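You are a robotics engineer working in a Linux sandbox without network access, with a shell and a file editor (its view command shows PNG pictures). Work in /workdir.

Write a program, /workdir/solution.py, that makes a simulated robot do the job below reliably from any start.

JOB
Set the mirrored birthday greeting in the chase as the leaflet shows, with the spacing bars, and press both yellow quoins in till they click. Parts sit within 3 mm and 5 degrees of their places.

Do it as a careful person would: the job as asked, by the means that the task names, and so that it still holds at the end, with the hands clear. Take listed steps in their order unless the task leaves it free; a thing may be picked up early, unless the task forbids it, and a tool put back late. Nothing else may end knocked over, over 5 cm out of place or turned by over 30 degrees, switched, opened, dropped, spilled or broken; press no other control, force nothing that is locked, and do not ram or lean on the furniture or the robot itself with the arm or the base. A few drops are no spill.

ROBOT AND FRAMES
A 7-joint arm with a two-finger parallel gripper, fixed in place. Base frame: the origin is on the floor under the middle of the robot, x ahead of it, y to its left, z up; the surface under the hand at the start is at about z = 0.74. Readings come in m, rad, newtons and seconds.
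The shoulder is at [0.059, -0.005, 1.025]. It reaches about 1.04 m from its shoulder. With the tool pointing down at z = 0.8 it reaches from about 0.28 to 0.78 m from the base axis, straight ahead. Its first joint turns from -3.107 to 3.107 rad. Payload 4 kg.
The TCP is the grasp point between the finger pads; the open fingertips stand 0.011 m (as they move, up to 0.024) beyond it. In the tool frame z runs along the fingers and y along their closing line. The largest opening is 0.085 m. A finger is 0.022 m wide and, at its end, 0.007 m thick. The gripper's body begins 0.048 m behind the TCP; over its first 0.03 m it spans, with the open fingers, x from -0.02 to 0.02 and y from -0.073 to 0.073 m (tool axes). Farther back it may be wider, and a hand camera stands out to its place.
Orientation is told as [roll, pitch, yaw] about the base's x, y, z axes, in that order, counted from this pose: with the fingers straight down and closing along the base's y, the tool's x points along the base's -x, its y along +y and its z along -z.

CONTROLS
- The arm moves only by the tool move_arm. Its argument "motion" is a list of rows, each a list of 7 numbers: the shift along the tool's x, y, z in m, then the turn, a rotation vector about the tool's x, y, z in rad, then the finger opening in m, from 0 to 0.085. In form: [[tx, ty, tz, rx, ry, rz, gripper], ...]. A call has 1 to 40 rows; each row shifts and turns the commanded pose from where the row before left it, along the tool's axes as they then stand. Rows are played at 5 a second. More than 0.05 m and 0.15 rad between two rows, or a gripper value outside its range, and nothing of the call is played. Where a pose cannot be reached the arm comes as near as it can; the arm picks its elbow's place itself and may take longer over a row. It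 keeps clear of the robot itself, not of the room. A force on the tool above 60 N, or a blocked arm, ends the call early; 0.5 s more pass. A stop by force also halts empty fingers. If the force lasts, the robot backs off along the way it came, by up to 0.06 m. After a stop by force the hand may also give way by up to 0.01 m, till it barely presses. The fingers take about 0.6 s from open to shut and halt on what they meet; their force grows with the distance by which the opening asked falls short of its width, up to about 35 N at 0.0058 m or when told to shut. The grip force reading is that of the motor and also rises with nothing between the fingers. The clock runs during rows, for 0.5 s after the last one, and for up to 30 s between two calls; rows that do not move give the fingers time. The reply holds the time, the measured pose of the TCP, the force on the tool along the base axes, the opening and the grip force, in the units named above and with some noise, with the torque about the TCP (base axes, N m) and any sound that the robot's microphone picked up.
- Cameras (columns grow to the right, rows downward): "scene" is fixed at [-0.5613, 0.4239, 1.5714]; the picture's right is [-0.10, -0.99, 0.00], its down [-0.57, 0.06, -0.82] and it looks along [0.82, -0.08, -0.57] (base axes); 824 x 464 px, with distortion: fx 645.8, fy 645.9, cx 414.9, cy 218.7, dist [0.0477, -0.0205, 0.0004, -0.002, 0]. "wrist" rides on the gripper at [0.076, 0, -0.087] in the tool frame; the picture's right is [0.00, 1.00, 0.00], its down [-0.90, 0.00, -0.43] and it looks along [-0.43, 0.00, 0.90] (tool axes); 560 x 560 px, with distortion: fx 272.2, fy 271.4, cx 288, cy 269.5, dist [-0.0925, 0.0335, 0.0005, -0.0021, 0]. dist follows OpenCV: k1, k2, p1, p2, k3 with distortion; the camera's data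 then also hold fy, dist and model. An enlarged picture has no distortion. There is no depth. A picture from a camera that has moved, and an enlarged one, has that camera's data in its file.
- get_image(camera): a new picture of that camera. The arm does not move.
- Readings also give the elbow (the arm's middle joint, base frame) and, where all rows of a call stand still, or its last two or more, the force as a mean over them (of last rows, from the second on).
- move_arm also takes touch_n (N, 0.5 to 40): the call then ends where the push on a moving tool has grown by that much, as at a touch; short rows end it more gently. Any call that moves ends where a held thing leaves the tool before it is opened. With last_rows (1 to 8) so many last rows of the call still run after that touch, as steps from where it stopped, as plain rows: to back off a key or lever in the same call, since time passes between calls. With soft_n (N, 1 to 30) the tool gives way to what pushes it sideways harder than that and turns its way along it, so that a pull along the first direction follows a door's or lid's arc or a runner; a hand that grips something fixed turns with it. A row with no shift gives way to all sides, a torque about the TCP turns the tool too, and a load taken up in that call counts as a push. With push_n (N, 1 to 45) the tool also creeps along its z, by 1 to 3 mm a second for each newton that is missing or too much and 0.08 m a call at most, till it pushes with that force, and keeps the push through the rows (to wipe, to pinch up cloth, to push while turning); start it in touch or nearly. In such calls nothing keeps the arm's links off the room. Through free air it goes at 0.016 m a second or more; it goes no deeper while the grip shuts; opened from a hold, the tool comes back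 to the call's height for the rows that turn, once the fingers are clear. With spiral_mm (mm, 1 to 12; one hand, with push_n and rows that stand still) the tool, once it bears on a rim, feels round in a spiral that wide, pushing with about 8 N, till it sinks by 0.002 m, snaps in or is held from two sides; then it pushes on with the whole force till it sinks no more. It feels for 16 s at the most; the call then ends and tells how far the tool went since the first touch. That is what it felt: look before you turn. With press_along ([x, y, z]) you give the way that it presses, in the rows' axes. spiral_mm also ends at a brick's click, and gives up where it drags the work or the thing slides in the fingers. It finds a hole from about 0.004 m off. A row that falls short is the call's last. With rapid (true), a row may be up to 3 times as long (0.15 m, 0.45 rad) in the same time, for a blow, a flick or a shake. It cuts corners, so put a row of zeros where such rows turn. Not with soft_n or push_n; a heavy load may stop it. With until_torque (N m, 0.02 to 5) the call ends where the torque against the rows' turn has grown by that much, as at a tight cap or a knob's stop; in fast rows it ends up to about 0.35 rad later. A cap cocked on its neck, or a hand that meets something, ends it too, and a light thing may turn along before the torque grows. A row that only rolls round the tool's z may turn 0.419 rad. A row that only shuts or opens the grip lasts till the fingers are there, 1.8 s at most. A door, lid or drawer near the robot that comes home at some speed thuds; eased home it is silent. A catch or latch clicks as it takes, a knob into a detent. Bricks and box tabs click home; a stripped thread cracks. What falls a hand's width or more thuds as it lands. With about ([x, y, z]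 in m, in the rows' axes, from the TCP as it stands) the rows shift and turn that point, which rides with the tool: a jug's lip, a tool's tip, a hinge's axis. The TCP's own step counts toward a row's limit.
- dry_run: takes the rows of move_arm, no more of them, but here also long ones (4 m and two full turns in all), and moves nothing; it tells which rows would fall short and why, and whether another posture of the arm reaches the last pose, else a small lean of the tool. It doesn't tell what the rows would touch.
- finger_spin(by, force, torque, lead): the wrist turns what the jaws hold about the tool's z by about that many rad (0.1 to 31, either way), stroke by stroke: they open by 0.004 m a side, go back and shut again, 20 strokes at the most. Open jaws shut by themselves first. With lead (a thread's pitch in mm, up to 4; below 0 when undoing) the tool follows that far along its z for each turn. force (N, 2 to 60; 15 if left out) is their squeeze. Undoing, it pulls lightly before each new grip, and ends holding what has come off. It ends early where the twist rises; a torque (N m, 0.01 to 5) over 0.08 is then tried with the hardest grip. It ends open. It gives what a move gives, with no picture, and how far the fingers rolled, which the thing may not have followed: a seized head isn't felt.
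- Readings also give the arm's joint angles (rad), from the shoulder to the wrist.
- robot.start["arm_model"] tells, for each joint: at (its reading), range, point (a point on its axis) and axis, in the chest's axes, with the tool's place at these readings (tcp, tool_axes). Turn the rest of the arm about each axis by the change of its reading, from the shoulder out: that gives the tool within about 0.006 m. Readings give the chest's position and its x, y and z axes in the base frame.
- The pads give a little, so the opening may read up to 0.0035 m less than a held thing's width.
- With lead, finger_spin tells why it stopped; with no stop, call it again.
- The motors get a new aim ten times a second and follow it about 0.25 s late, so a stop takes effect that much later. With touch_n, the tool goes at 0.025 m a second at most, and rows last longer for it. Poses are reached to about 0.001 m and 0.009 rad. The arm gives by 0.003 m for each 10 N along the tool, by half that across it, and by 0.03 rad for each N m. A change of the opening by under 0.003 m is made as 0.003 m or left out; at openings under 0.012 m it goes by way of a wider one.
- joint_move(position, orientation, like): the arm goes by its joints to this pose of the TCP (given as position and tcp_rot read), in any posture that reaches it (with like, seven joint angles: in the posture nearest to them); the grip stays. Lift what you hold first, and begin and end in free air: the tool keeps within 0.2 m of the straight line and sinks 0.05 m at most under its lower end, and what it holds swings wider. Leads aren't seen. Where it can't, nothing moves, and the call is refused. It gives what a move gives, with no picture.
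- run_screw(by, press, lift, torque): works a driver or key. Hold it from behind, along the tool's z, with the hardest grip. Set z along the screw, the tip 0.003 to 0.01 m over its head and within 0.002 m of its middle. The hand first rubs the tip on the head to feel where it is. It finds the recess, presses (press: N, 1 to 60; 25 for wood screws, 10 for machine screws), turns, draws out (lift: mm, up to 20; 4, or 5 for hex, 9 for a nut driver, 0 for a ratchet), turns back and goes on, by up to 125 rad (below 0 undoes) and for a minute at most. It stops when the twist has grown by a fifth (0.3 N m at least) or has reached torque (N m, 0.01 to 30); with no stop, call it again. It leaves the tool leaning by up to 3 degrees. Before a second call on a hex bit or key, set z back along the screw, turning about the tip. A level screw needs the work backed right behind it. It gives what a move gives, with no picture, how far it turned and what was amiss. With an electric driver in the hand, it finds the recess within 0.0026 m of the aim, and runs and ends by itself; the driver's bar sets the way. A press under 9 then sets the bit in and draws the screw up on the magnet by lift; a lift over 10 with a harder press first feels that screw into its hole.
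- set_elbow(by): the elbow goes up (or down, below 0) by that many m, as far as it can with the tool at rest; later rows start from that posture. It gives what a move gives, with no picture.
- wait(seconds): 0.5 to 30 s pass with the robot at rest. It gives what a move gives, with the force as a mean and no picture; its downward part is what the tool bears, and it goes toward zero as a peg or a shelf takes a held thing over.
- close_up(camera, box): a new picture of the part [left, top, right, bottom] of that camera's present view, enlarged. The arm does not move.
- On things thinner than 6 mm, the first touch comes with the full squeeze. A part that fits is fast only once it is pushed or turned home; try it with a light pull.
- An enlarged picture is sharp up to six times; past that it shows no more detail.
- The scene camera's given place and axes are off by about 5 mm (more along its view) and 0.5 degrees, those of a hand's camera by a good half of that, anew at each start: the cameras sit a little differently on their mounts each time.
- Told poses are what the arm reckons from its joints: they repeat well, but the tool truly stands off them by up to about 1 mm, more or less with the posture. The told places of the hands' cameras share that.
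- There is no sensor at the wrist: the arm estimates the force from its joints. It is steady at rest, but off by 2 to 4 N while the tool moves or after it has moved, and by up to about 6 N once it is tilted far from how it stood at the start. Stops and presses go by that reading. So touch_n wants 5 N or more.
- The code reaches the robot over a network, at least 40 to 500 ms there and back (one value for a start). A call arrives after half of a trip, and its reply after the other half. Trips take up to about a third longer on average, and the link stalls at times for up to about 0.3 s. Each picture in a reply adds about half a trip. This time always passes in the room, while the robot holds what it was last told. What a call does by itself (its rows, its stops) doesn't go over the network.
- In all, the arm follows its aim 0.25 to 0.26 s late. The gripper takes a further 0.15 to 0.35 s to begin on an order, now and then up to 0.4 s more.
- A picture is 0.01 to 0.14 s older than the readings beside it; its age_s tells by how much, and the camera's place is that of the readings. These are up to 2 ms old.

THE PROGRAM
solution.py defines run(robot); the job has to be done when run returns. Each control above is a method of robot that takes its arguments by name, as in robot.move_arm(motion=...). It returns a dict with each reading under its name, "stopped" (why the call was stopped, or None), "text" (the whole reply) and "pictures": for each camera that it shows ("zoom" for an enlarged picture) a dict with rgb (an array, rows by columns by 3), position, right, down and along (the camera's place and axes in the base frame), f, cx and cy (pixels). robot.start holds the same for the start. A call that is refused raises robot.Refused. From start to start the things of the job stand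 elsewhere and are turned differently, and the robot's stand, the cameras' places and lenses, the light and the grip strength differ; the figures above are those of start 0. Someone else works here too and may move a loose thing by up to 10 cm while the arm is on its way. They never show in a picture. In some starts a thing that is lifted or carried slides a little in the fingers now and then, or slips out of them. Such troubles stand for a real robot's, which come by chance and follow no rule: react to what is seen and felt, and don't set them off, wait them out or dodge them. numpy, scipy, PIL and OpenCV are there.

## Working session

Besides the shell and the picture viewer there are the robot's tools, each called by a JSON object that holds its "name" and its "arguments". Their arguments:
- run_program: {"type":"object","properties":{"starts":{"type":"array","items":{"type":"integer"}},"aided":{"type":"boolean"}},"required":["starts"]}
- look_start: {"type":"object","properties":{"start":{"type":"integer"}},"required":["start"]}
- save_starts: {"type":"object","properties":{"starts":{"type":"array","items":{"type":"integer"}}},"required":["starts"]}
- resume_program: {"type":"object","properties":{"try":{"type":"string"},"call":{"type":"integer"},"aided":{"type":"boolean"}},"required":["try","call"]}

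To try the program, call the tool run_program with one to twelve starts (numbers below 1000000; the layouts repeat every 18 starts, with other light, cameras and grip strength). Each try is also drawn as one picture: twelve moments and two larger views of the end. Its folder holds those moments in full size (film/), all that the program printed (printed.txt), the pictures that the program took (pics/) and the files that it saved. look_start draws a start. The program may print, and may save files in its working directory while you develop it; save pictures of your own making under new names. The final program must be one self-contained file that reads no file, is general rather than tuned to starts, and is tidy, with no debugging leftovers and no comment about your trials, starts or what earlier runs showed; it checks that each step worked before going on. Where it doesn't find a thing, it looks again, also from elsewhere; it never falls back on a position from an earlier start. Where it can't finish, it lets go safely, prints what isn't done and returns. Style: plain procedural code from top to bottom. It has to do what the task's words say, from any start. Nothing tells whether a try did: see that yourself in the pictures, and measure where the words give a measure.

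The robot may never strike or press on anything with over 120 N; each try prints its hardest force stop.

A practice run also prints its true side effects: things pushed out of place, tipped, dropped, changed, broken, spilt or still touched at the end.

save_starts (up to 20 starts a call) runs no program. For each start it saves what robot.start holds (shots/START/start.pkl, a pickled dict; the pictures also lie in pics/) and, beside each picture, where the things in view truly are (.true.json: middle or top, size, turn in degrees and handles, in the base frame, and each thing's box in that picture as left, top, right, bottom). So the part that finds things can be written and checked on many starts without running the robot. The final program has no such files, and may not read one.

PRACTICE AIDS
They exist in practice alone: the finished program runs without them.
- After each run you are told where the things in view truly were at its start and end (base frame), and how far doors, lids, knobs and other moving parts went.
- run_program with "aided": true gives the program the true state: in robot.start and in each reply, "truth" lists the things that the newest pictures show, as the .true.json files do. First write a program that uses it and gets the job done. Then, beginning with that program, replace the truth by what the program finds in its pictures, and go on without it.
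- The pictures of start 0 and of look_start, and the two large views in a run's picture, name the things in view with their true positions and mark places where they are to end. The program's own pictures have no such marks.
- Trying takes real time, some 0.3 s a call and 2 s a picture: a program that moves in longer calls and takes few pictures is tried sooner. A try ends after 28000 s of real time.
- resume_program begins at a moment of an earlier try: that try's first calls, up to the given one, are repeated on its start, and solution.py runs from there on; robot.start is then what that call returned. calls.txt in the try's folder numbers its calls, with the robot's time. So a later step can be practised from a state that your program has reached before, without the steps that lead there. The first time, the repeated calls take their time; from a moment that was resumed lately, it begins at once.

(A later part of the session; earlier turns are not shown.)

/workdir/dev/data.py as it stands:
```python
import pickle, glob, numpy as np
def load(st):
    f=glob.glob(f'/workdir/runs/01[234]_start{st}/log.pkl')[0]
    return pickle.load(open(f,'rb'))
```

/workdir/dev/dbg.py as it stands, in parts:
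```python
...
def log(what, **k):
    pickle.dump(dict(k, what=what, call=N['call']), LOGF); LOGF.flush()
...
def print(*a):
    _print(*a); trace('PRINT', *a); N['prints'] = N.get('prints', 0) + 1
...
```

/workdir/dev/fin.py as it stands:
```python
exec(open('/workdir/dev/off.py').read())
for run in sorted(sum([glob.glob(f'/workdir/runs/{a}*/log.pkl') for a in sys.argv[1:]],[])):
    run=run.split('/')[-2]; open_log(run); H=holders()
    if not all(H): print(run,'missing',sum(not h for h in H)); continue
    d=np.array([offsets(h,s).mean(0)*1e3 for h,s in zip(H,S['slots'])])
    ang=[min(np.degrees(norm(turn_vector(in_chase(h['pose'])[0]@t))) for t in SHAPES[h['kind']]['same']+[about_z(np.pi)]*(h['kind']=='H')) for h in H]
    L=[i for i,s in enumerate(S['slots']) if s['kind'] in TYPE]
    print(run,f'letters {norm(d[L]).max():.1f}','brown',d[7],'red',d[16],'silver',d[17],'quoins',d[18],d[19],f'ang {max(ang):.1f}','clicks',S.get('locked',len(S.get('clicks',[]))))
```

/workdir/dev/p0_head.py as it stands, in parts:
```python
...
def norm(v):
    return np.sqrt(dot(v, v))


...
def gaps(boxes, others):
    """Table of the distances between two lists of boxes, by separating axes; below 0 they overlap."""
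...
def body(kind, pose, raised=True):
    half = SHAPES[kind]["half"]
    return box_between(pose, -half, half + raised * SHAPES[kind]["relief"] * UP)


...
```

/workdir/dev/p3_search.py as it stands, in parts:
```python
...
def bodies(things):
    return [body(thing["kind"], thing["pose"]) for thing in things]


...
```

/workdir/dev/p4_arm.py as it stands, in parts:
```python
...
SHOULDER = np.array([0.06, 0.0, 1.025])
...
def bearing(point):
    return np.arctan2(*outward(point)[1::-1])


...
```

View /workdir/runs/033_start137/film.png

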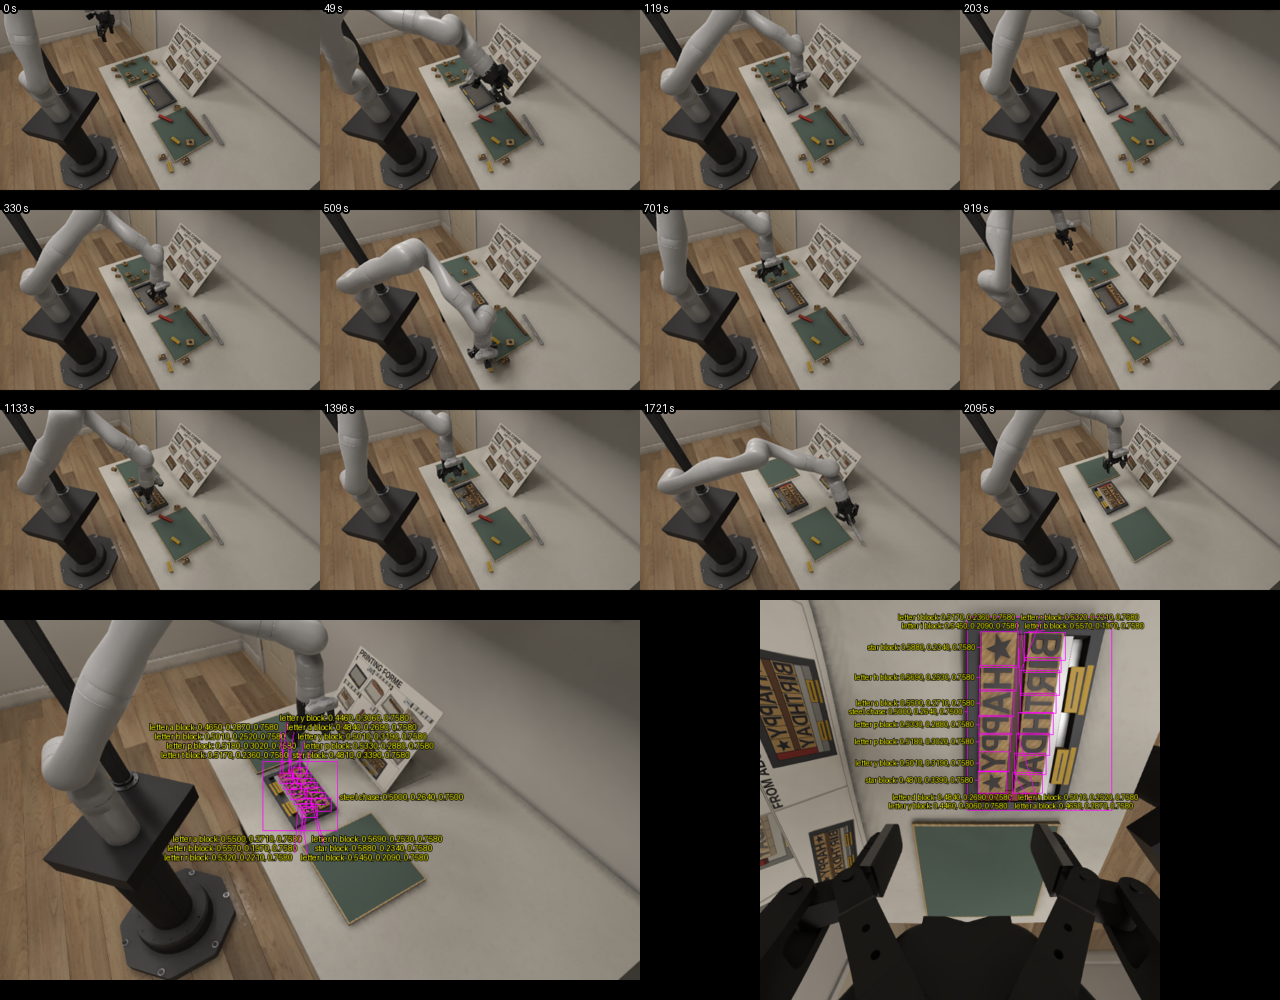

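{"name": "run_program", "arguments": {"starts": [1008,2017,3007,4003,5020,6007,7018,8006,9016,10007,11003,12011]}}

```text
start 1008: the program ran to its end; ended at 1797 s after 821 calls; force stops 0; side effects: none; picture: runs/034_start1008/film.png
truly, at the start (base frame, m): steel chase middle [0.548, 0.291, 0.75], turned -151.0 degrees; star block middle [0.733, -0.144, 0.752], turned 148.0 degrees; letter h block middle [0.305, 0.55, 0.761], turned -32.0 degrees; letter a block middle [0.257, 0.374, 0.757], turned 6.0 degrees; letter p block middle [0.217, 0.527, 0.761], turned 13.0 degrees; letter p block middle [0.616, 0.016, 0.757], turned -176.0 degrees; letter y block middle [0.346, 0.439, 0.761], turned 148.0 degrees; star block middle [0.435, 0.407, 0.761], turned -79.0 degrees; letter b block middle [0.414, 0.486, 0.761], turned -25.0 degrees; letter i block middle [0.185, 0.426, 0.746], turned 41.0 degrees; letter r block middle [0.775, -0.07, 0.758], turned 3.0 degrees; letter t block middle [0.292, 0.46, 0.761], turned -66.0 degrees; letter h block middle [0.366, 0.62, 0.761], turned 60.0 degrees; letter d block middle [0.825, 0.005, 0.761], turned 51.0 degrees; letter a block middle [0.4, 0.54, 0.761], turned 140.0 degrees; letter y block middle [0.499, 0.509, 0.757], turned 175.0 degrees
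truly, at the end (base frame, m): steel chase middle [0.548, 0.291, 0.75], turned -151.0 degrees; star block middle [0.624, 0.289, 0.758], turned -151.0 degrees; letter h block middle [0.518, 0.229, 0.758], turned -151.0 degrees; letter a block middle [0.579, 0.319, 0.758], turned -151.0 degrees; letter p block middle [0.561, 0.253, 0.758], turned -151.0 degrees; letter p block middle [0.579, 0.264, 0.758], turned -151.0 degrees; letter y block middle [0.6, 0.275, 0.758], turned -151.0 degrees; star block middle [0.494, 0.216, 0.758], turned -151.0 degrees; letter b block middle [0.467, 0.255, 0.758], turned -151.0 degrees; letter i block middle [0.482, 0.264, 0.758], turned -151.0 degrees; letter r block middle [0.497, 0.272, 0.758], turned -151.0 degrees; letter t block middle [0.516, 0.283, 0.758], turned -151.0 degrees; letter h block middle [0.535, 0.294, 0.758], turned -151.0 degrees; letter d block middle [0.557, 0.306, 0.758], turned -150.0 degrees; letter a block middle [0.54, 0.241, 0.758], turned -151.0 degrees; letter y block middle [0.602, 0.332, 0.758], turned -151.0 degrees
The forme is set and both quoins have clicked.
steps 48 calls 821 views 211 cpu 97

start 2017: the program ran to its end; ended at 1823 s after 775 calls; force stops 0; side effects: none; picture: runs/034_start2017/film.png
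truly, at the start (base frame, m): steel chase middle [0.483, -0.178, 0.75], turned 165.0 degrees; star block middle [0.273, -0.6, 0.752], turned -49.0 degrees; letter h block middle [0.292, 0.126, 0.756], turned -119.0 degrees; letter a block middle [0.434, 0.133, 0.761], turned -151.0 degrees; letter p block middle [0.459, 0.242, 0.758], turned -39.0 degrees; letter p block middle [0.283, -0.482, 0.752], turned 37.0 degrees; letter y block middle [0.529, 0.123, 0.761], turned 9.0 degrees; star block middle [0.488, 0.004, 0.761], turned -42.0 degrees; letter b block middle [0.528, 0.052, 0.761], turned 84.0 degrees; letter i block middle [0.344, 0.102, 0.761], turned -13.0 degrees; letter r block middle [0.382, -0.554, 0.761], turned -6.0 degrees; letter t block middle [0.351, 0.188, 0.761], turned 28.0 degrees; letter h block middle [0.547, 0.2, 0.761], turned -66.0 degrees; letter d block middle [0.349, -0.309, 0.752], turned -78.0 degrees; letter a block middle [0.35, 0.021, 0.761], turned -91.0 degrees; letter y block middle [0.407, 0.03, 0.761], turned 71.0 degrees
truly, at the end (base frame, m): steel chase middle [0.483, -0.178, 0.75], turned 165.0 degrees; star block middle [0.535, -0.233, 0.758], turned 165.0 degrees; letter h block middle [0.476, -0.168, 0.758], turned 165.0 degrees; letter a block middle [0.524, -0.181, 0.758], turned 165.0 degrees; letter p block middle [0.465, -0.215, 0.758], turned 165.0 degrees; letter p block middle [0.486, -0.22, 0.758], turned 165.0 degrees; letter y block middle [0.55, -0.188, 0.758], turned 165.0 degrees; star block middle [0.392, -0.195, 0.758], turned 165.0 degrees; letter b block middle [0.4, -0.147, 0.758], turned 165.0 degrees; letter i block middle [0.417, -0.152, 0.758], turned -15.0 degrees; letter r block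 middle [0.434, -0.156, 0.758], turned 165.0 degrees; letter t block middle [0.454, -0.162, 0.758], turned 165.0 degrees; letter h block middle [0.418, -0.202, 0.758], turned 165.0 degrees; letter d block middle [0.499, -0.174, 0.758], turned 165.0 degrees; letter a block middle [0.442, -0.208, 0.758], turned 165.0 degrees; letter y block middle [0.508, -0.226, 0.758], turned 165.0 degrees
The grip on the letter B missed.
The forme is set and both quoins have clicked.
steps 46 calls 775 views 200 cpu 97

start 3007: the program ran to its end; ended at 1696 s after 784 calls; force stops 0; side effects: none; picture: runs/034_start3007/film.png
truly, at the start (base frame, m): steel chase middle [0.483, -0.178, 0.75], turned 165.0 degrees; star block middle [0.273, -0.6, 0.752], turned -49.0 degrees; letter h block middle [0.292, 0.126, 0.756], turned -119.0 degrees; letter a block middle [0.434, 0.133, 0.761], turned -151.0 degrees; letter p block middle [0.459, 0.242, 0.758], turned -39.0 degrees; letter p block middle [0.283, -0.482, 0.752], turned 37.0 degrees; letter y block middle [0.529, 0.123, 0.761], turned 9.0 degrees; star block middle [0.488, 0.004, 0.761], turned -42.0 degrees; letter b block middle [0.528, 0.052, 0.761], turned 84.0 degrees; letter i block middle [0.344, 0.102, 0.761], turned -13.0 degrees; letter r block middle [0.382, -0.554, 0.761], turned -6.0 degrees; letter t block middle [0.351, 0.188, 0.761], turned 28.0 degrees; letter h block middle [0.547, 0.2, 0.761], turned -66.0 degrees; letter d block middle [0.349, -0.309, 0.752], turned -78.0 degrees; letter a block middle [0.35, 0.021, 0.761], turned -91.0 degrees; letter y block middle [0.407, 0.03, 0.761], turned 71.0 degrees
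truly, at the end (base frame, m): steel chase middle [0.483, -0.178, 0.75], turned 165.0 degrees; star block middle [0.535, -0.234, 0.758], turned 165.0 degrees; letter h block middle [0.476, -0.168, 0.758], turned 165.0 degrees; letter a block middle [0.442, -0.208, 0.758], turned 165.0 degrees; letter p block middle [0.465, -0.215, 0.758], turned 165.0 degrees; letter p block middle [0.486, -0.22, 0.758], turned 165.0 degrees; letter y block middle [0.55, -0.188, 0.758], turned 165.0 degrees; star block middle [0.392, -0.195, 0.758], turned 165.0 degrees; letter b block middle [0.4, -0.147, 0.758], turned 165.0 degrees; letter i block middle [0.417, -0.152, 0.758], turned -15.0 degrees; letter r block middle [0.434, -0.156, 0.758], turned 165.0 degrees; letter t block middle [0.454, -0.162, 0.758], turned 165.0 degrees; letter h block middle [0.418, -0.202, 0.758], turned 165.0 degrees; letter d block middle [0.499, -0.174, 0.758], turned 165.0 degrees; letter a block middle [0.524, -0.181, 0.758], turned 165.0 degrees; letter y block middle [0.508, -0.226, 0.758], turned 165.0 degrees
The forme is set and both quoins have clicked.
steps 48 calls 784 views 203 cpu 102

start 4003: the program ran to its end; ended at 1714 s after 866 calls; force stops 0; side effects: none; picture: runs/034_start4003/film.png
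truly, at the start (base frame, m): steel chase middle [0.492, -0.071, 0.75], turned -91.0 degrees; star block middle [0.344, -0.522, 0.752], turned -85.0 degrees; letter h block middle [0.504, 0.226, 0.761], turned -96.0 degrees; letter a block middle [0.402, 0.293, 0.761], turned -88.0 degrees; letter p block middle [0.576, 0.216, 0.761], turned -78.0 degrees; letter p block middle [0.306, -0.329, 0.752], turned 88.0 degrees; letter y block middle [0.573, 0.163, 0.761], turned -30.0 degrees; star block middle [0.506, 0.122, 0.761], turned -157.0 degrees; letter b block middle [0.568, 0.099, 0.761], turned -51.0 degrees; letter i block middle [0.484, 0.279, 0.761], turned -171.0 degrees; letter r block middle [0.314, -0.439, 0.752], turned -124.0 degrees; letter t block middle [0.55, 0.299, 0.761], turned 10.0 degrees; letter h block middle [0.629, 0.302, 0.752], turned -2.0 degrees; letter d block middle [0.41, -0.259, 0.761], turned -58.0 degrees; letter a block middle [0.434, 0.112, 0.761], turned 146.0 degrees; letter y block middle [0.45, 0.174, 0.761], turned 147.0 degrees
truly, at the end (base frame, m): steel chase middle [0.492, -0.071, 0.75], turned -91.0 degrees; star block middle [0.533, -0.006, 0.758], turned -91.0 degrees; letter h block middle [0.531, -0.128, 0.758], turned -91.0 degrees; letter a block middle [0.531, -0.102, 0.758], turned -91.0 degrees; letter p block middle [0.531, -0.078, 0.758], turned -91.0 degrees; letter p block middle [0.532, -0.057, 0.758], turned -91.0 degrees; letter y block middle [0.532, -0.034, 0.758], turned -91.0 degrees; star block middle [0.53, -0.155, 0.758], turned -91.0 degrees; letter b block middle [0.482, -0.158, 0.758], turned -91.0 degrees; letter i block middle [0.482, -0.141, 0.758], turned 89.0 degrees; letter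 r block middle [0.483, -0.124, 0.758], turned -91.0 degrees; letter t block middle [0.483, -0.102, 0.758], turned -91.0 degrees; letter h block middle [0.483, -0.08, 0.758], turned -91.0 degrees; letter d block middle [0.484, -0.056, 0.758], turned -91.0 degrees; letter a block middle [0.484, -0.03, 0.758], turned -91.0 degrees; letter y block middle [0.485, -0.003, 0.758], turned -91.0 degrees
The letter D slipped out of the fingers.
The red bar slipped out of the fingers.
The forme is set and both quoins have clicked.
steps 51 calls 866 views 233 cpu 100

start 5020: the program ran to its end; ended at 1829 s after 866 calls; force stops 0; side effects: none; picture: runs/034_start5020/film.png
truly, at the start (base frame, m): steel chase middle [0.495, 0.323, 0.75], turned 58.0 degrees; star block middle [0.679, -0.128, 0.752], turned 2.0 degrees; letter h block middle [0.255, 0.598, 0.761], turned 127.0 degrees; letter a block middle [0.148, 0.491, 0.761], turned -43.0 degrees; letter p block middle [0.334, 0.514, 0.761], turned -37.0 degrees; letter p block middle [0.579, 0.008, 0.761], turned 124.0 degrees; letter y block middle [0.088, 0.476, 0.757], turned 135.0 degrees; star block middle [0.33, 0.419, 0.761], turned -41.0 degrees; letter b block middle [0.376, 0.482, 0.761], turned 12.0 degrees; letter i block middle [0.296, 0.552, 0.761], turned -146.0 degrees; letter r block middle [0.517, -0.013, 0.752], turned -78.0 degrees; letter t block middle [0.17, 0.354, 0.752], turned 174.0 degrees; letter h block middle [0.395, 0.566, 0.752], turned -154.0 degrees; letter d block middle [0.466, 0.063, 0.752], turned 139.0 degrees; letter a block middle [0.267, 0.34, 0.761], turned -74.0 degrees; letter y block middle [0.272, 0.455, 0.761], turned -15.0 degrees
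truly, at the end (base frame, m): steel chase middle [0.495, 0.323, 0.75], turned 58.0 degrees; star block middle [0.427, 0.288, 0.758], turned 58.0 degrees; letter h block middle [0.491, 0.392, 0.758], turned 58.0 degrees; letter a block middle [0.48, 0.284, 0.758], turned 58.0 degrees; letter p block middle [0.454, 0.332, 0.758], turned 58.0 degrees; letter p block middle [0.465, 0.35, 0.758], turned 58.0 degrees; letter y block middle [0.466, 0.261, 0.758], turned 58.0 degrees; star block middle [0.505, 0.415, 0.758], turned 58.0 degrees; letter b block middle [0.548, 0.393, 0.758], turned 58.0 degrees; letter i block middle [0.539, 0.379, 0.758], turned -122.0 degrees; letter r block middle [0.53, 0.364, 0.758], turned 58.0 degrees; letter t block middle [0.518, 0.346, 0.758], turned 58.0 degrees; letter h block middle [0.507, 0.327, 0.758], turned 58.0 degrees; letter d block middle [0.494, 0.306, 0.758], turned 58.0 degrees; letter a block middle [0.477, 0.37, 0.758], turned 58.0 degrees; letter y block middle [0.441, 0.312, 0.758], turned 58.0 degrees
The forme is set and both quoins have clicked.
steps 50 calls 866 views 215 cpu 100

start 6007: the program ran to its end; ended at 1804 s after 841 calls; force stops 0; side effects: none; picture: runs/034_start6007/film.png
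truly, at the start (base frame, m): steel chase middle [0.462, 0.421, 0.75], turned -53.0 degrees; star block middle [0.602, -0.02, 0.752], turned 179.0 degrees; letter h block middle [0.219, 0.62, 0.761], turned -54.0 degrees; letter a block middle [0.088, 0.572, 0.758], turned 72.0 degrees; letter p block middle [0.363, 0.595, 0.761], turned -4.0 degrees; letter p block middle [0.601, 0.079, 0.761], turned -147.0 degrees; letter y block middle [0.199, 0.523, 0.761], turned -52.0 degrees; star block middle [0.297, 0.529, 0.761], turned -45.0 degrees; letter b block middle [0.157, 0.723, 0.751], turned -56.0 degrees; letter i block middle [0.18, 0.665, 0.761], turned -44.0 degrees; letter r block middle [0.533, 0.068, 0.752], turned -15.0 degrees; letter t block middle [0.157, 0.593, 0.761], turned 157.0 degrees; letter h block middle [0.121, 0.632, 0.761], turned 155.0 degrees; letter d block middle [0.516, 0.214, 0.761], turned 120.0 degrees; letter a block middle [0.28, 0.591, 0.761], turned 156.0 degrees; letter y block middle [0.298, 0.695, 0.761], turned 85.0 degrees
truly, at the end (base frame, m): steel chase middle [0.462, 0.421, 0.75], turned -53.0 degrees; star block middle [0.454, 0.497, 0.758], turned -53.0 degrees; letter h block middle [0.461, 0.408, 0.758], turned -53.0 degrees; letter a block middle [0.43, 0.449, 0.758], turned -53.0 degrees; letter p block middle [0.498, 0.439, 0.758], turned -53.0 degrees; letter p block middle [0.485, 0.456, 0.758], turned -53.0 degrees; letter y block middle [0.471, 0.475, 0.758], turned -53.0 degrees; star block middle [0.544, 0.378, 0.758], turned -53.0 degrees; letter b block middle [0.508, 0.346, 0.758], turned -53.0 degrees; letter i block middle [0.498, 0.36, 0.758], turned -53.0 degrees; letter r block middle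 [0.487, 0.374, 0.758], turned -53.0 degrees; letter t block middle [0.474, 0.391, 0.758], turned -53.0 degrees; letter h block middle [0.528, 0.4, 0.758], turned -53.0 degrees; letter d block middle [0.446, 0.428, 0.758], turned -53.0 degrees; letter a block middle [0.512, 0.42, 0.758], turned -53.0 degrees; letter y block middle [0.414, 0.47, 0.758], turned -53.0 degrees
The grip on the star block missed.
The silver bar caught on its way in.
The forme is set and both quoins have clicked.
steps 47 calls 841 views 222 cpu 94

start 7018: the program ran to its end; ended at 1723 s after 868 calls; force stops 0; side effects: none; picture: runs/034_start7018/film.png
truly, at the start (base frame, m): steel chase middle [0.495, 0.323, 0.75], turned 58.0 degrees; star block middle [0.679, -0.128, 0.752], turned 2.0 degrees; letter h block middle [0.255, 0.598, 0.761], turned 127.0 degrees; letter a block middle [0.148, 0.491, 0.761], turned -43.0 degrees; letter p block middle [0.334, 0.514, 0.761], turned -37.0 degrees; letter p block middle [0.579, 0.008, 0.761], turned 124.0 degrees; letter y block middle [0.088, 0.476, 0.757], turned 135.0 degrees; star block middle [0.33, 0.419, 0.761], turned -41.0 degrees; letter b block middle [0.376, 0.482, 0.761], turned 12.0 degrees; letter i block middle [0.296, 0.552, 0.761], turned -146.0 degrees; letter r block middle [0.517, -0.013, 0.752], turned -78.0 degrees; letter t block middle [0.17, 0.354, 0.752], turned 174.0 degrees; letter h block middle [0.395, 0.566, 0.752], turned -154.0 degrees; letter d block middle [0.466, 0.063, 0.752], turned 139.0 degrees; letter a block middle [0.267, 0.34, 0.761], turned -74.0 degrees; letter y block middle [0.272, 0.455, 0.761], turned -15.0 degrees
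truly, at the end (base frame, m): steel chase middle [0.495, 0.323, 0.75], turned 58.0 degrees; star block middle [0.427, 0.288, 0.758], turned 58.0 degrees; letter h block middle [0.491, 0.392, 0.758], turned 58.0 degrees; letter a block middle [0.477, 0.37, 0.758], turned 58.0 degrees; letter p block middle [0.454, 0.332, 0.758], turned 58.0 degrees; letter p block middle [0.465, 0.35, 0.758], turned 58.0 degrees; letter y block middle [0.441, 0.312, 0.758], turned 58.0 degrees; star block middle [0.505, 0.415, 0.758], turned 58.0 degrees; letter b block middle [0.548, 0.393, 0.758], turned 58.0 degrees; letter i block middle [0.539, 0.379, 0.758], turned -122.0 degrees; letter r block middle [0.53, 0.364, 0.758], turned 58.0 degrees; letter t block middle [0.518, 0.345, 0.758], turned 58.0 degrees; letter h block middle [0.507, 0.327, 0.758], turned 58.0 degrees; letter d block middle [0.494, 0.306, 0.758], turned 58.0 degrees; letter a block middle [0.48, 0.284, 0.758], turned 58.0 degrees; letter y block middle [0.466, 0.261, 0.758], turned 58.0 degrees
The silver bar caught on its way in.
The silver bar caught on its way in.
The silver bar caught on its way in.
The forme is set and both quoins have clicked.
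steps 50 calls 868 views 229 cpu 106

start 8006: the program ran to its end; ended at 1610 s after 763 calls; force stops 0; side effects: none; picture: runs/034_start8006/film.png
truly, at the start (base frame, m): steel chase middle [0.441, 0.418, 0.75], turned -124.0 degrees; star block middle [0.55, 0.15, 0.761], turned -44.0 degrees; letter h block middle [0.249, 0.647, 0.761], turned 132.0 degrees; letter a block middle [0.196, 0.621, 0.761], turned 37.0 degrees; letter p block middle [0.294, 0.694, 0.761], turned -55.0 degrees; letter p block middle [0.546, 0.081, 0.757], turned 171.0 degrees; letter y block middle [0.356, 0.576, 0.761], turned -142.0 degrees; star block middle [0.275, 0.501, 0.761], turned -2.0 degrees; letter b block middle [0.073, 0.584, 0.761], turned 65.0 degrees; letter i block middle [0.207, 0.667, 0.761], turned -112.0 degrees; letter r block middle [0.704, 0.118, 0.761], turned 11.0 degrees; letter t block middle [0.168, 0.572, 0.761], turned 169.0 degrees; letter h block middle [0.227, 0.705, 0.761], turned -43.0 degrees; letter d block middle [0.508, 0.192, 0.761], turned -51.0 degrees; letter a block middle [0.206, 0.486, 0.761], turned -1.0 degrees; letter y block middle [0.262, 0.567, 0.761], turned -48.0 degrees
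truly, at the end (base frame, m): steel chase middle [0.441, 0.418, 0.75], turned -124.0 degrees; star block middle [0.511, 0.45, 0.758], turned -124.0 degrees; letter h block middle [0.442, 0.349, 0.758], turned -124.0 degrees; letter a block middle [0.456, 0.37, 0.758], turned -124.0 degrees; letter p block middle [0.47, 0.39, 0.758], turned -124.0 degrees; letter p block middle [0.481, 0.407, 0.758], turned -124.0 degrees; letter y block middle [0.472, 0.479, 0.758], turned -124.0 degrees; star block middle [0.426, 0.327, 0.758], turned -124.0 degrees; letter b block middle [0.384, 0.351, 0.758], turned -124.0 degrees; letter i block middle [0.394, 0.365, 0.758], turned -124.0 degrees; letter r block middle [0.404, 0.379, 0.758], turned -124.0 degrees; letter t block middle [0.416, 0.397, 0.758], turned -124.0 degrees; letter h block middle [0.429, 0.415, 0.758], turned -124.0 degrees; letter d block middle [0.442, 0.435, 0.758], turned -124.0 degrees; letter a block middle [0.457, 0.457, 0.758], turned -124.0 degrees; letter y block middle [0.495, 0.427, 0.758], turned -124.0 degrees
The forme is set and both quoins have clicked.
steps 46 calls 763 views 196 cpu 84

start 9016: the program ran to its end; ended at 1767 s after 883 calls; force stops 0; side effects: none; picture: runs/034_start9016/film.png
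truly, at the start (base frame, m): steel chase middle [0.495, 0.323, 0.75], turned 58.0 degrees; star block middle [0.679, -0.128, 0.752], turned 2.0 degrees; letter h block middle [0.255, 0.598, 0.761], turned 127.0 degrees; letter a block middle [0.148, 0.491, 0.761], turned -43.0 degrees; letter p block middle [0.334, 0.514, 0.761], turned -37.0 degrees; letter p block middle [0.579, 0.008, 0.761], turned 124.0 degrees; letter y block middle [0.088, 0.476, 0.757], turned 135.0 degrees; star block middle [0.33, 0.419, 0.761], turned -41.0 degrees; letter b block middle [0.376, 0.482, 0.761], turned 12.0 degrees; letter i block middle [0.296, 0.552, 0.761], turned -146.0 degrees; letter r block middle [0.517, -0.013, 0.752], turned -78.0 degrees; letter t block middle [0.17, 0.354, 0.752], turned 174.0 degrees; letter h block middle [0.395, 0.566, 0.752], turned -154.0 degrees; letter d block middle [0.466, 0.063, 0.752], turned 139.0 degrees; letter a block middle [0.267, 0.34, 0.761], turned -74.0 degrees; letter y block middle [0.272, 0.455, 0.761], turned -15.0 degrees
truly, at the end (base frame, m): steel chase middle [0.495, 0.323, 0.75], turned 58.0 degrees; star block middle [0.427, 0.288, 0.758], turned 58.0 degrees; letter h block middle [0.491, 0.392, 0.758], turned 58.0 degrees; letter a block middle [0.477, 0.37, 0.758], turned 58.0 degrees; letter p block middle [0.465, 0.35, 0.758], turned 58.0 degrees; letter p block middle [0.454, 0.332, 0.758], turned 58.0 degrees; letter y block middle [0.441, 0.312, 0.758], turned 58.0 degrees; star block middle [0.505, 0.415, 0.758], turned 58.0 degrees; letter b block middle [0.548, 0.393, 0.758], turned 58.0 degrees; letter i block middle [0.539, 0.379, 0.758], turned -122.0 degrees; letter r block middle [0.53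, 0.364, 0.758], turned 58.0 degrees; letter t block middle [0.518, 0.346, 0.758], turned 58.0 degrees; letter h block middle [0.507, 0.327, 0.758], turned 58.0 degrees; letter d block middle [0.494, 0.306, 0.758], turned 58.0 degrees; letter a block middle [0.48, 0.284, 0.758], turned 58.0 degrees; letter y block middle [0.466, 0.261, 0.758], turned 58.0 degrees
The red bar slipped out of the fingers.
The silver bar slipped out of the fingers.
The forme is set and both quoins have clicked.
steps 53 calls 883 views 236 cpu 104

start 10007: the program ran to its end; ended at 1791 s after 901 calls; force stops 0; side effects: none; picture: runs/034_start10007/film.png
truly, at the start (base frame, m): steel chase middle [0.5, 0.346, 0.75], turned -45.0 degrees; star block middle [0.596, -0.019, 0.752], turned -6.0 degrees; letter h block middle [0.281, 0.522, 0.761], turned -13.0 degrees; letter a block middle [0.199, 0.417, 0.752], turned -107.0 degrees; letter p block middle [0.38, 0.639, 0.75], turned 59.0 degrees; letter p block middle [0.696, 0.054, 0.761], turned 18.0 degrees; letter y block middle [0.156, 0.513, 0.761], turned -83.0 degrees; star block middle [0.337, 0.412, 0.761], turned 82.0 degrees; letter b block middle [0.436, 0.591, 0.751], turned -79.0 degrees; letter i block middle [0.203, 0.542, 0.761], turned 91.0 degrees; letter r block middle [0.624, 0.098, 0.761], turned -46.0 degrees; letter t block middle [0.247, 0.482, 0.761], turned -150.0 degrees; letter h block middle [0.301, 0.687, 0.761], turned -139.0 degrees; letter d block middle [0.606, 0.211, 0.758], turned -10.0 degrees; letter a block middle [0.477, 0.528, 0.758], turned -25.0 degrees; letter y block middle [0.313, 0.342, 0.758], turned 2.0 degrees
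truly, at the end (base frame, m): steel chase middle [0.5, 0.346, 0.75], turned -45.0 degrees; star block middle [0.587, 0.315, 0.758], turned -45.0 degrees; letter h block middle [0.568, 0.334, 0.758], turned -45.0 degrees; letter a block middle [0.55, 0.352, 0.758], turned -45.0 degrees; letter p block middle [0.519, 0.384, 0.758], turned -45.0 degrees; letter p block middle [0.533, 0.369, 0.758], turned -45.0 degrees; letter y block middle [0.502, 0.401, 0.758], turned -45.0 degrees; star block middle [0.482, 0.42, 0.758], turned -45.0 degrees; letter b block middle [0.556, 0.278, 0.758], turned -45.0 degrees; letter i block middle [0.544, 0.29, 0.758], turned -45.0 degrees; letter r block middle [0.532, 0.303, 0.758], turned -45.0 degrees; letter t block middle [0.517, 0.318, 0.758], turned -45.0 degrees; letter h block middle [0.501, 0.333, 0.758], turned -45.0 degrees; letter d block middle [0.484, 0.351, 0.758], turned -45.0 degrees; letter a block middle [0.465, 0.369, 0.758], turned -45.0 degrees; letter y block middle [0.447, 0.388, 0.758], turned -45.0 degrees
The forme is set and both quoins have clicked.
steps 50 calls 901 views 240 cpu 89

start 11003: the program ran to its end; ended at 2212 s after 890 calls; force stops 0; side effects: none; picture: runs/034_start11003/film.png
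truly, at the start (base frame, m): steel chase middle [0.571, 0.383, 0.75], turned -46.0 degrees; star block middle [0.619, 0.077, 0.756], turned -144.0 degrees; letter h block middle [0.285, 0.569, 0.761], turned 55.0 degrees; letter a block middle [0.216, 0.464, 0.752], turned -139.0 degrees; letter p block middle [0.176, 0.542, 0.761], turned 106.0 degrees; letter p block middle [0.694, 0.105, 0.761], turned 131.0 degrees; letter y block middle [0.409, 0.565, 0.761], turned 104.0 degrees; star block middle [0.438, 0.485, 0.761], turned 173.0 degrees; letter b block middle [0.472, 0.565, 0.761], turned -32.0 degrees; letter i block middle [0.303, 0.49, 0.761], turned 28.0 degrees; letter r block middle [0.834, 0.042, 0.755], turned 175.0 degrees; letter t block middle [0.261, 0.513, 0.761], turned -35.0 degrees; letter h block middle [0.292, 0.683, 0.761], turned -63.0 degrees; letter d block middle [0.603, 0.166, 0.761], turned 171.0 degrees; letter a block middle [0.256, 0.642, 0.761], turned -140.0 degrees; letter y block middle [0.35, 0.51, 0.761], turned 64.0 degrees
truly, at the end (base frame, m): steel chase middle [0.571, 0.384, 0.75], turned -46.0 degrees; star block middle [0.554, 0.458, 0.758], turned -46.0 degrees; letter h block middle [0.639, 0.37, 0.758], turned -46.0 degrees; letter a block middle [0.621, 0.389, 0.758], turned -46.0 degrees; letter p block middle [0.59, 0.421, 0.758], turned -46.0 degrees; letter p block middle [0.604, 0.406, 0.758], turned -46.0 degrees; letter y block middle [0.518, 0.427, 0.758], turned -46.0 degrees; star block middle [0.657, 0.351, 0.758], turned -46.0 degrees; letter b block middle [0.625, 0.315, 0.758], turned -46.0 degrees; letter i block middle [0.613, 0.327, 0.758], turned 134.0 degrees; letter r block middle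 [0.601, 0.339, 0.758], turned -46.0 degrees; letter t block middle [0.587, 0.355, 0.758], turned -46.0 degrees; letter h block middle [0.571, 0.371, 0.758], turned -46.0 degrees; letter d block middle [0.554, 0.389, 0.758], turned -46.0 degrees; letter a block middle [0.536, 0.407, 0.758], turned -46.0 degrees; letter y block middle [0.574, 0.438, 0.758], turned -46.0 degrees
The red bar caught on its way in.
The forme is set and both quoins have clicked.
steps 50 calls 890 views 233 cpu 82

start 12011: the program ran to its end; ended at 2052 s after 870 calls; force stops 0; side effects: none; picture: runs/034_start12011/film.png
truly, at the start (base frame, m): steel chase middle [0.571, 0.383, 0.75], turned -46.0 degrees; star block middle [0.619, 0.077, 0.756], turned -144.0 degrees; letter h block middle [0.285, 0.569, 0.761], turned 55.0 degrees; letter a block middle [0.216, 0.464, 0.752], turned -139.0 degrees; letter p block middle [0.176, 0.542, 0.761], turned 106.0 degrees; letter p block middle [0.694, 0.105, 0.761], turned 131.0 degrees; letter y block middle [0.409, 0.565, 0.761], turned 104.0 degrees; star block middle [0.438, 0.485, 0.761], turned 173.0 degrees; letter b block middle [0.472, 0.565, 0.761], turned -32.0 degrees; letter i block middle [0.303, 0.49, 0.761], turned 28.0 degrees; letter r block middle [0.834, 0.042, 0.755], turned 175.0 degrees; letter t block middle [0.261, 0.513, 0.761], turned -35.0 degrees; letter h block middle [0.292, 0.683, 0.761], turned -63.0 degrees; letter d block middle [0.603, 0.166, 0.761], turned 171.0 degrees; letter a block middle [0.256, 0.642, 0.761], turned -140.0 degrees; letter y block middle [0.35, 0.51, 0.761], turned 64.0 degrees
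truly, at the end (base frame, m): steel chase middle [0.571, 0.383, 0.75], turned -46.0 degrees; star block middle [0.554, 0.458, 0.758], turned -46.0 degrees; letter h block middle [0.639, 0.37, 0.758], turned -46.0 degrees; letter a block middle [0.537, 0.407, 0.758], turned -46.0 degrees; letter p block middle [0.59, 0.421, 0.758], turned -46.0 degrees; letter p block middle [0.604, 0.406, 0.758], turned -46.0 degrees; letter y block middle [0.518, 0.427, 0.758], turned -46.0 degrees; star block middle [0.657, 0.351, 0.758], turned -46.0 degrees; letter b block middle [0.625, 0.314, 0.758], turned -46.0 degrees; letter i block middle [0.614, 0.327, 0.758], turned -46.0 degrees; letter r block middle [0.601, 0.339, 0.758], turned -46.0 degrees; letter t block middle [0.587, 0.355, 0.758], turned -46.0 degrees; letter h block middle [0.571, 0.371, 0.758], turned -46.0 degrees; letter d block middle [0.554, 0.389, 0.758], turned -46.0 degrees; letter a block middle [0.621, 0.388, 0.758], turned -46.0 degrees; letter y block middle [0.574, 0.438, 0.758], turned -46.0 degrees
The silver bar slipped out of the fingers.
The forme is set and both quoins have clicked.
steps 51 calls 870 views 220 cpu 82
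```

```bash
cd /workdir/dev; python3 fin.py 034 | awk '{print $1,$2,$3,$(NF-3),$(NF-2),$NF}' | tr '\n' ';'; echo; for r in 034_start7018 034_start6007 033_start150 034_start11003 033_start167; do echo "== $r"; grep -vE "revise|inspect|examine|find " ../runs/$r/trace.txt | awk '/  pick (sil|red)/{p=1} /STEP/{p=0} p' | grep -E "pick |load|chase|touch_n=9|PRINT|enter" | sed -e 's/ t [0-9.]* / /' -e 's/ j \[.*\] stopped.*/ STOP/' -e 's/ j \[.*//' | cut -c1-130 | awk '/pick /{if(c)printf "%s",b; b="";c=0} {b=b $0 "\n"} /PRINT/{c=1} END{if(c)printf "%s",b}'; done
```

```text
034_start10007 letters 0.4 ang 0.8 2;034_start1008 letters 0.5 ang 0.9 2;034_start11003 letters 0.5 ang 0.8 2;034_start12011 letters 0.5 ang 0.7 2;034_start2017 letters 0.6 ang 0.4 2;034_start3007 letters 0.4 ang 0.5 2;034_start4003 letters 0.5 ang 0.6 2;034_start5020 letters 0.5 ang 1.1 2;034_start6007 letters 0.4 ang 0.8 2;034_start7018 letters 1.6 ang 2.0 2;034_start8006 letters 0.4 ang 0.7 2;034_start9016 letters 0.4 ang 0.7 2;
== 034_start7018
  pick sil:0.92 at(689.5,122.8,15.7) y135.1 t0 lean 0 w 14 open 32 askew 0 tip [ 0.  0. -1.]
    load 183 True shift [ 1.78 -0.58 -0.69] turn [-0.01 -0.43  0.07]
    chase [0.42 0.1 ] -0.04
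       710 move 17 touch_n=9 p [ -0.6 -49.1  37.5] F [-0.5, -0.7, 3.2] w 0.0141
    load 184 True shift [0.24 0.14 0.32] turn [ 0.   -1.46  0.05]
PRINT The silver bar caught on its way in.
    load 185 True shift [-0.41 -0.11 -0.47] turn [-0.   -0.07  0.07]
    chase [-0.28  0.01] -0.03
  enter False
    load 186 True shift [-0.23  0.03 -0.09] turn [0.   0.24 0.01]
    chase [-0.05 -0.1 ] 0.03
  pick sil:0.90 at(614.8,88.8,15.9) y-179.7 t0 lean 0 w 14 open 32 askew 0 tip [ 0.  0. -1.]
    load 191 True shift [ 1.44 -0.46 -0.5 ] turn [-0.   -0.12  0.13]
    chase [0.23 0.04] -0.02
       735 move 17 touch_n=9 p [ -0.5 -49.6  37.5] F [0.4, -0.1, 3.0] w 0.0141
    load 192 True shift [0.14 0.01 0.16] turn [ 0.   -1.77 -0.06]
PRINT The silver bar caught on its way in.
    load 193 True shift [ 0.08 -0.33 -0.04] turn [-0.    0.09  0.04]
    chase [0.15 0.05] -0.01
       741 move 17 touch_n=9 p [ -0.8 -49.1  37.6] F [-2.4, -2.2, 4.8] w 0.0141
    load 194 True shift [-0.28 -0.03  0.33] turn [-0.   -1.64  0.09]
PRINT The silver bar caught on its way in.
    load 195 True shift [ 0.17  0.33 -0.42] turn [ 0.    0.04 -0.01]
    chase [ 0.05 -0.1 ] -0.02
  enter False
    load 196 True shift [ 0.02  0.06 -0.21] turn [ 0.    0.   -0.04]
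    chase [-0.26 -0.  ] 0.07
== 034_start6007
  pick sil:0.88 at(663.2,222.8,15.9) y134.0 t0 lean 0 w 14 open 32 askew 0 tip [ 0.  0. -1.]
    load 195 True shift [2.64 0.28 0.77] turn [ 0.01 -2.82  0.06]
    chase [0.48 0.24] -0.05
       747 move 16 touch_n=9 p [  4.1 -48.3  35.4] F [-0.6, 0.5, -0.3] w 0.0141
    load 196 True shift [-4.41  0.16 -0.02] turn [ 0.01  3.3  -0.09]
PRINT The silver bar caught on its way in.
    load 197 True shift [ 4.61 -0.27  1.22] turn [-0.   -2.43  0.  ]
    chase [-0.14 -0.16] -0.04
    load 198 True shift [0.43 0.12 0.13] turn [ 0.   -1.91  0.02]
    chase [0.13 0.12] -0.02
       755 move 17 touch_n=9 p [  4.9 -48.7  36.7] F [-0.1, 3.4, 1.0] w 0.0141
    load 199 True shift [ 0.01 -0.02  0.6 ] turn [-0.    1.64  0.07]
  enter True
    chase [-0.49 -0.12] 0.12
== 033_start150
  pick sil:0.88 at(527.2,-411.8,16.0) y88.9 t0 lean 0 w 14 open 32 askew 0 tip [ 0.  0. -1.]
    load 173 True shift [ 1.31 -0.17 -0.18] turn [-0.   -0.52 -0.03]
    chase [0.65 0.35] -0.02
       673 move 16 touch_n=9 p [ -0.4 -49.1  36.3] F [0.2, -1.8, -0.4] w 0.014
    load 174 True shift [ 1.25 -0.28 -0.14] turn [-0.   -5.01  0.04]
PRINT The silver bar caught on its way in.
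  enter False
    load 175 True shift [-0.18  0.13  0.15] turn [0.   0.04 0.13]
    chase [-0.67 -0.19] 0.04
== 034_start11003
  pick red:0.78 at(782.5,122.9,16.0) y38.9 t1 lean 15 w 16 open 28 askew 0 tip [  0. -38.   2.]
    load 173 True shift [-0.24 -0.68 -0.2 ] turn [-0.   -0.06 -0.2 ]
    chase [ 0.5  -0.19] 0.01
       684 move 12 touch_n=9 p [-87.8 -34.4  37.6] F [-0.3, 0.7, 2.0] w 0.0159
    load 174 True shift [-2.89 -0.19 -2.11] turn [ 0.    5.66 -0.22]
PRINT The red bar caught on its way in.
  enter False
    load 175 True shift [ 3.07 -0.17  3.06] turn [ 0.01 -6.3   0.07]
    chase [-0.43  0.29] -0.02
== 033_start167
  pick red:0.76 at(782.6,120.2,15.9) y38.8 t1 lean 15 w 16 open 28 askew 0 tip [  0. -38.   2.]
    load 173 True shift [-0.54  0.75  0.34] turn [ 0.01 -0.32  0.34]
    chase [ 0.22 -0.16] 0.00
       691 move 12 touch_n=9 p [-89.  -34.4  37.3] F [0.1, -0.3, -0.1] w 0.016
    load 174 True shift [-3.24 -0.58 -2.48] turn [-0.01  6.12 -0.16]
PRINT The red bar caught on its way in.
  enter False
    load 175 True shift [3.39 0.42 2.74] turn [ 0.01 -6.28  0.1 ]
    chase [-0.23  0.17] -0.01
```

```bash
cd /workdir/dev && cat > t36.py <<'E'
exec(open('/workdir/dev/off.py').read())
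import copy
from multiprocessing import Pool
runs={}
for r in sorted(glob.glob('/workdir/runs/03[234]*/log.pkl')):
    n=r.split('/')[-2]; runs[int(n.split('start')[1])%18]=n
ST={}
for k,n in sorted(runs.items()):
    f=open(f'/workdir/runs/{n}/log.pkl','rb')
    while True:
        e=pickle.load(f)
        if e['what']=='step': ST[k]=e['S']; break
pickle.dump(ST,open('layouts.pkl','wb'))
for k,s in ST.items():
    r=lambda p: norm((p-SHOULDER)[:2])
    T=[t for t in s['things'] if t['merit']>.45]
    far=sorted(T,key=lambda t:-r(t['pose'][1]))[:2]; nr=min(T,key=lambda t:r(t['pose'][1]))
    print(k,len(T),'chase r %.2f b %.2f'%(r(s['chase'][1]),bearing(s['chase'][1])),'mats',[('%.2f/%.2f'%(r(m[1]),bearing(m[1]))) for m in s['mats']],'far',[(t['kind'][:3],round(float(r(t['pose'][1])),2)) for t in far],'near %.2f'%r(nr['pose'][1]),'bear %.2f..%.2f'%(min(bearing(t['pose'][1]) for t in T),max(bearing(t['pose'][1]) for t in T)),'leaflet gap %.3f'%gaps([body('chase',s['chase'])],s['tall']).min(),'%.3f'%gaps(bodies(T),s['tall']).min())
E
python3 t36.py; nproc
```

```text
0 19 chase r 0.57 b 0.54 mats ['0.55/1.05', '0.68/0.12'] far [('D', 0.76), ('bro', 0.76)] near 0.42 bear -0.21..1.29 leaflet gap 0.055 0.044
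1 18 chase r 0.46 b -0.40 mats ['0.39/0.28', '0.59/-0.89'] far [('bro', 0.66), ('R', 0.64)] near 0.27 bear -1.23..0.57 leaflet gap 0.041 0.090
2 18 chase r 0.56 b 0.84 mats ['0.60/0.31', '0.62/1.28'] far [('Y', 0.78), ('H', 0.74)] near 0.45 bear 0.08..1.48 leaflet gap 0.031 0.009
3 19 chase r 0.53 b 0.81 mats ['0.56/0.28', '0.57/1.36'] far [('H', 0.68), ('*', 0.67)] near 0.43 bear -0.03..1.52 leaflet gap 0.041 0.051
4 18 chase r 0.58 b 0.51 mats ['0.69/0.12', '0.56/1.05'] far [('bro', 0.85), ('sil', 0.75)] near 0.46 bear -0.21..1.35 leaflet gap 0.057 0.054
5 19 chase r 0.64 b 0.64 mats ['0.70/0.23', '0.62/1.11'] far [('bro', 0.8), ('T', 0.77)] near 0.49 bear -0.08..1.36 leaflet gap 0.035 0.044
6 19 chase r 0.48 b -0.27 mats ['0.45/0.36', '0.59/-0.77'] far [('bro', 0.66), ('R', 0.65)] near 0.31 bear -1.11..0.61 leaflet gap 0.032 0.061
7 20 chase r 0.44 b -0.17 mats ['0.47/0.44', '0.55/-0.72'] far [('H', 0.64), ('bro', 0.64)] near 0.39 bear -1.08..0.70 leaflet gap 0.053 0.053
8 18 chase r 0.55 b 0.70 mats ['0.59/0.20', '0.55/1.24'] far [('bro', 0.7), ('P', 0.65)] near 0.38 bear -0.04..1.47 leaflet gap 0.016 0.043
9 19 chase r 0.52 b 0.75 mats ['0.58/0.21', '0.54/1.26'] far [('bro', 0.74), ('H', 0.67)] near 0.37 bear -0.07..1.47 leaflet gap 0.055 0.054
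10 17 chase r 0.47 b -0.08 mats ['0.52/-0.64', '0.49/0.54'] far [('H', 0.62), ('bro', 0.62)] near 0.36 bear -0.94..0.90 leaflet gap 0.037 0.049
11 16 chase r 0.51 b 0.54 mats ['0.56/1.05', '0.68/0.12'] far [('sil', 0.86), ('bro', 0.76)] near 0.46 bear -0.18..1.31 leaflet gap 0.073 0.038
12 18 chase r 0.52 b 0.64 mats ['0.53/1.16', '0.62/0.12'] far [('bro', 0.72), ('quo', 0.68)] near 0.42 bear -0.14..1.50 leaflet gap 0.043 0.048
13 18 chase r 0.58 b 0.81 mats ['0.60/0.32', '0.62/1.28'] far [('bro', 0.75), ('Y', 0.73)] near 0.48 bear -0.04..1.52 leaflet gap 0.066 0.068
14 19 chase r 0.57 b 0.83 mats ['0.62/1.27', '0.61/0.32'] far [('P', 0.73), ('H', 0.73)] near 0.49 bear -0.04..1.55 leaflet gap 0.047 0.043
15 16 chase r 0.46 b -0.07 mats ['0.50/0.54', '0.53/-0.63'] far [('H', 0.68), ('bro', 0.65)] near 0.37 bear -0.73..0.81 leaflet gap 0.055 0.063
16 20 chase r 0.54 b 0.64 mats ['0.53/1.17', '0.61/0.14'] far [('quo', 0.7), ('bro', 0.69)] near 0.37 bear -0.20..1.51 leaflet gap 0.046 0.038
17 20 chase r 0.56 b 0.67 mats ['0.57/1.13', '0.65/0.18'] far [('bro', 0.82), ('H', 0.73)] near 0.43 bear -0.17..1.39 leaflet gap 0.048 0.034
2
```

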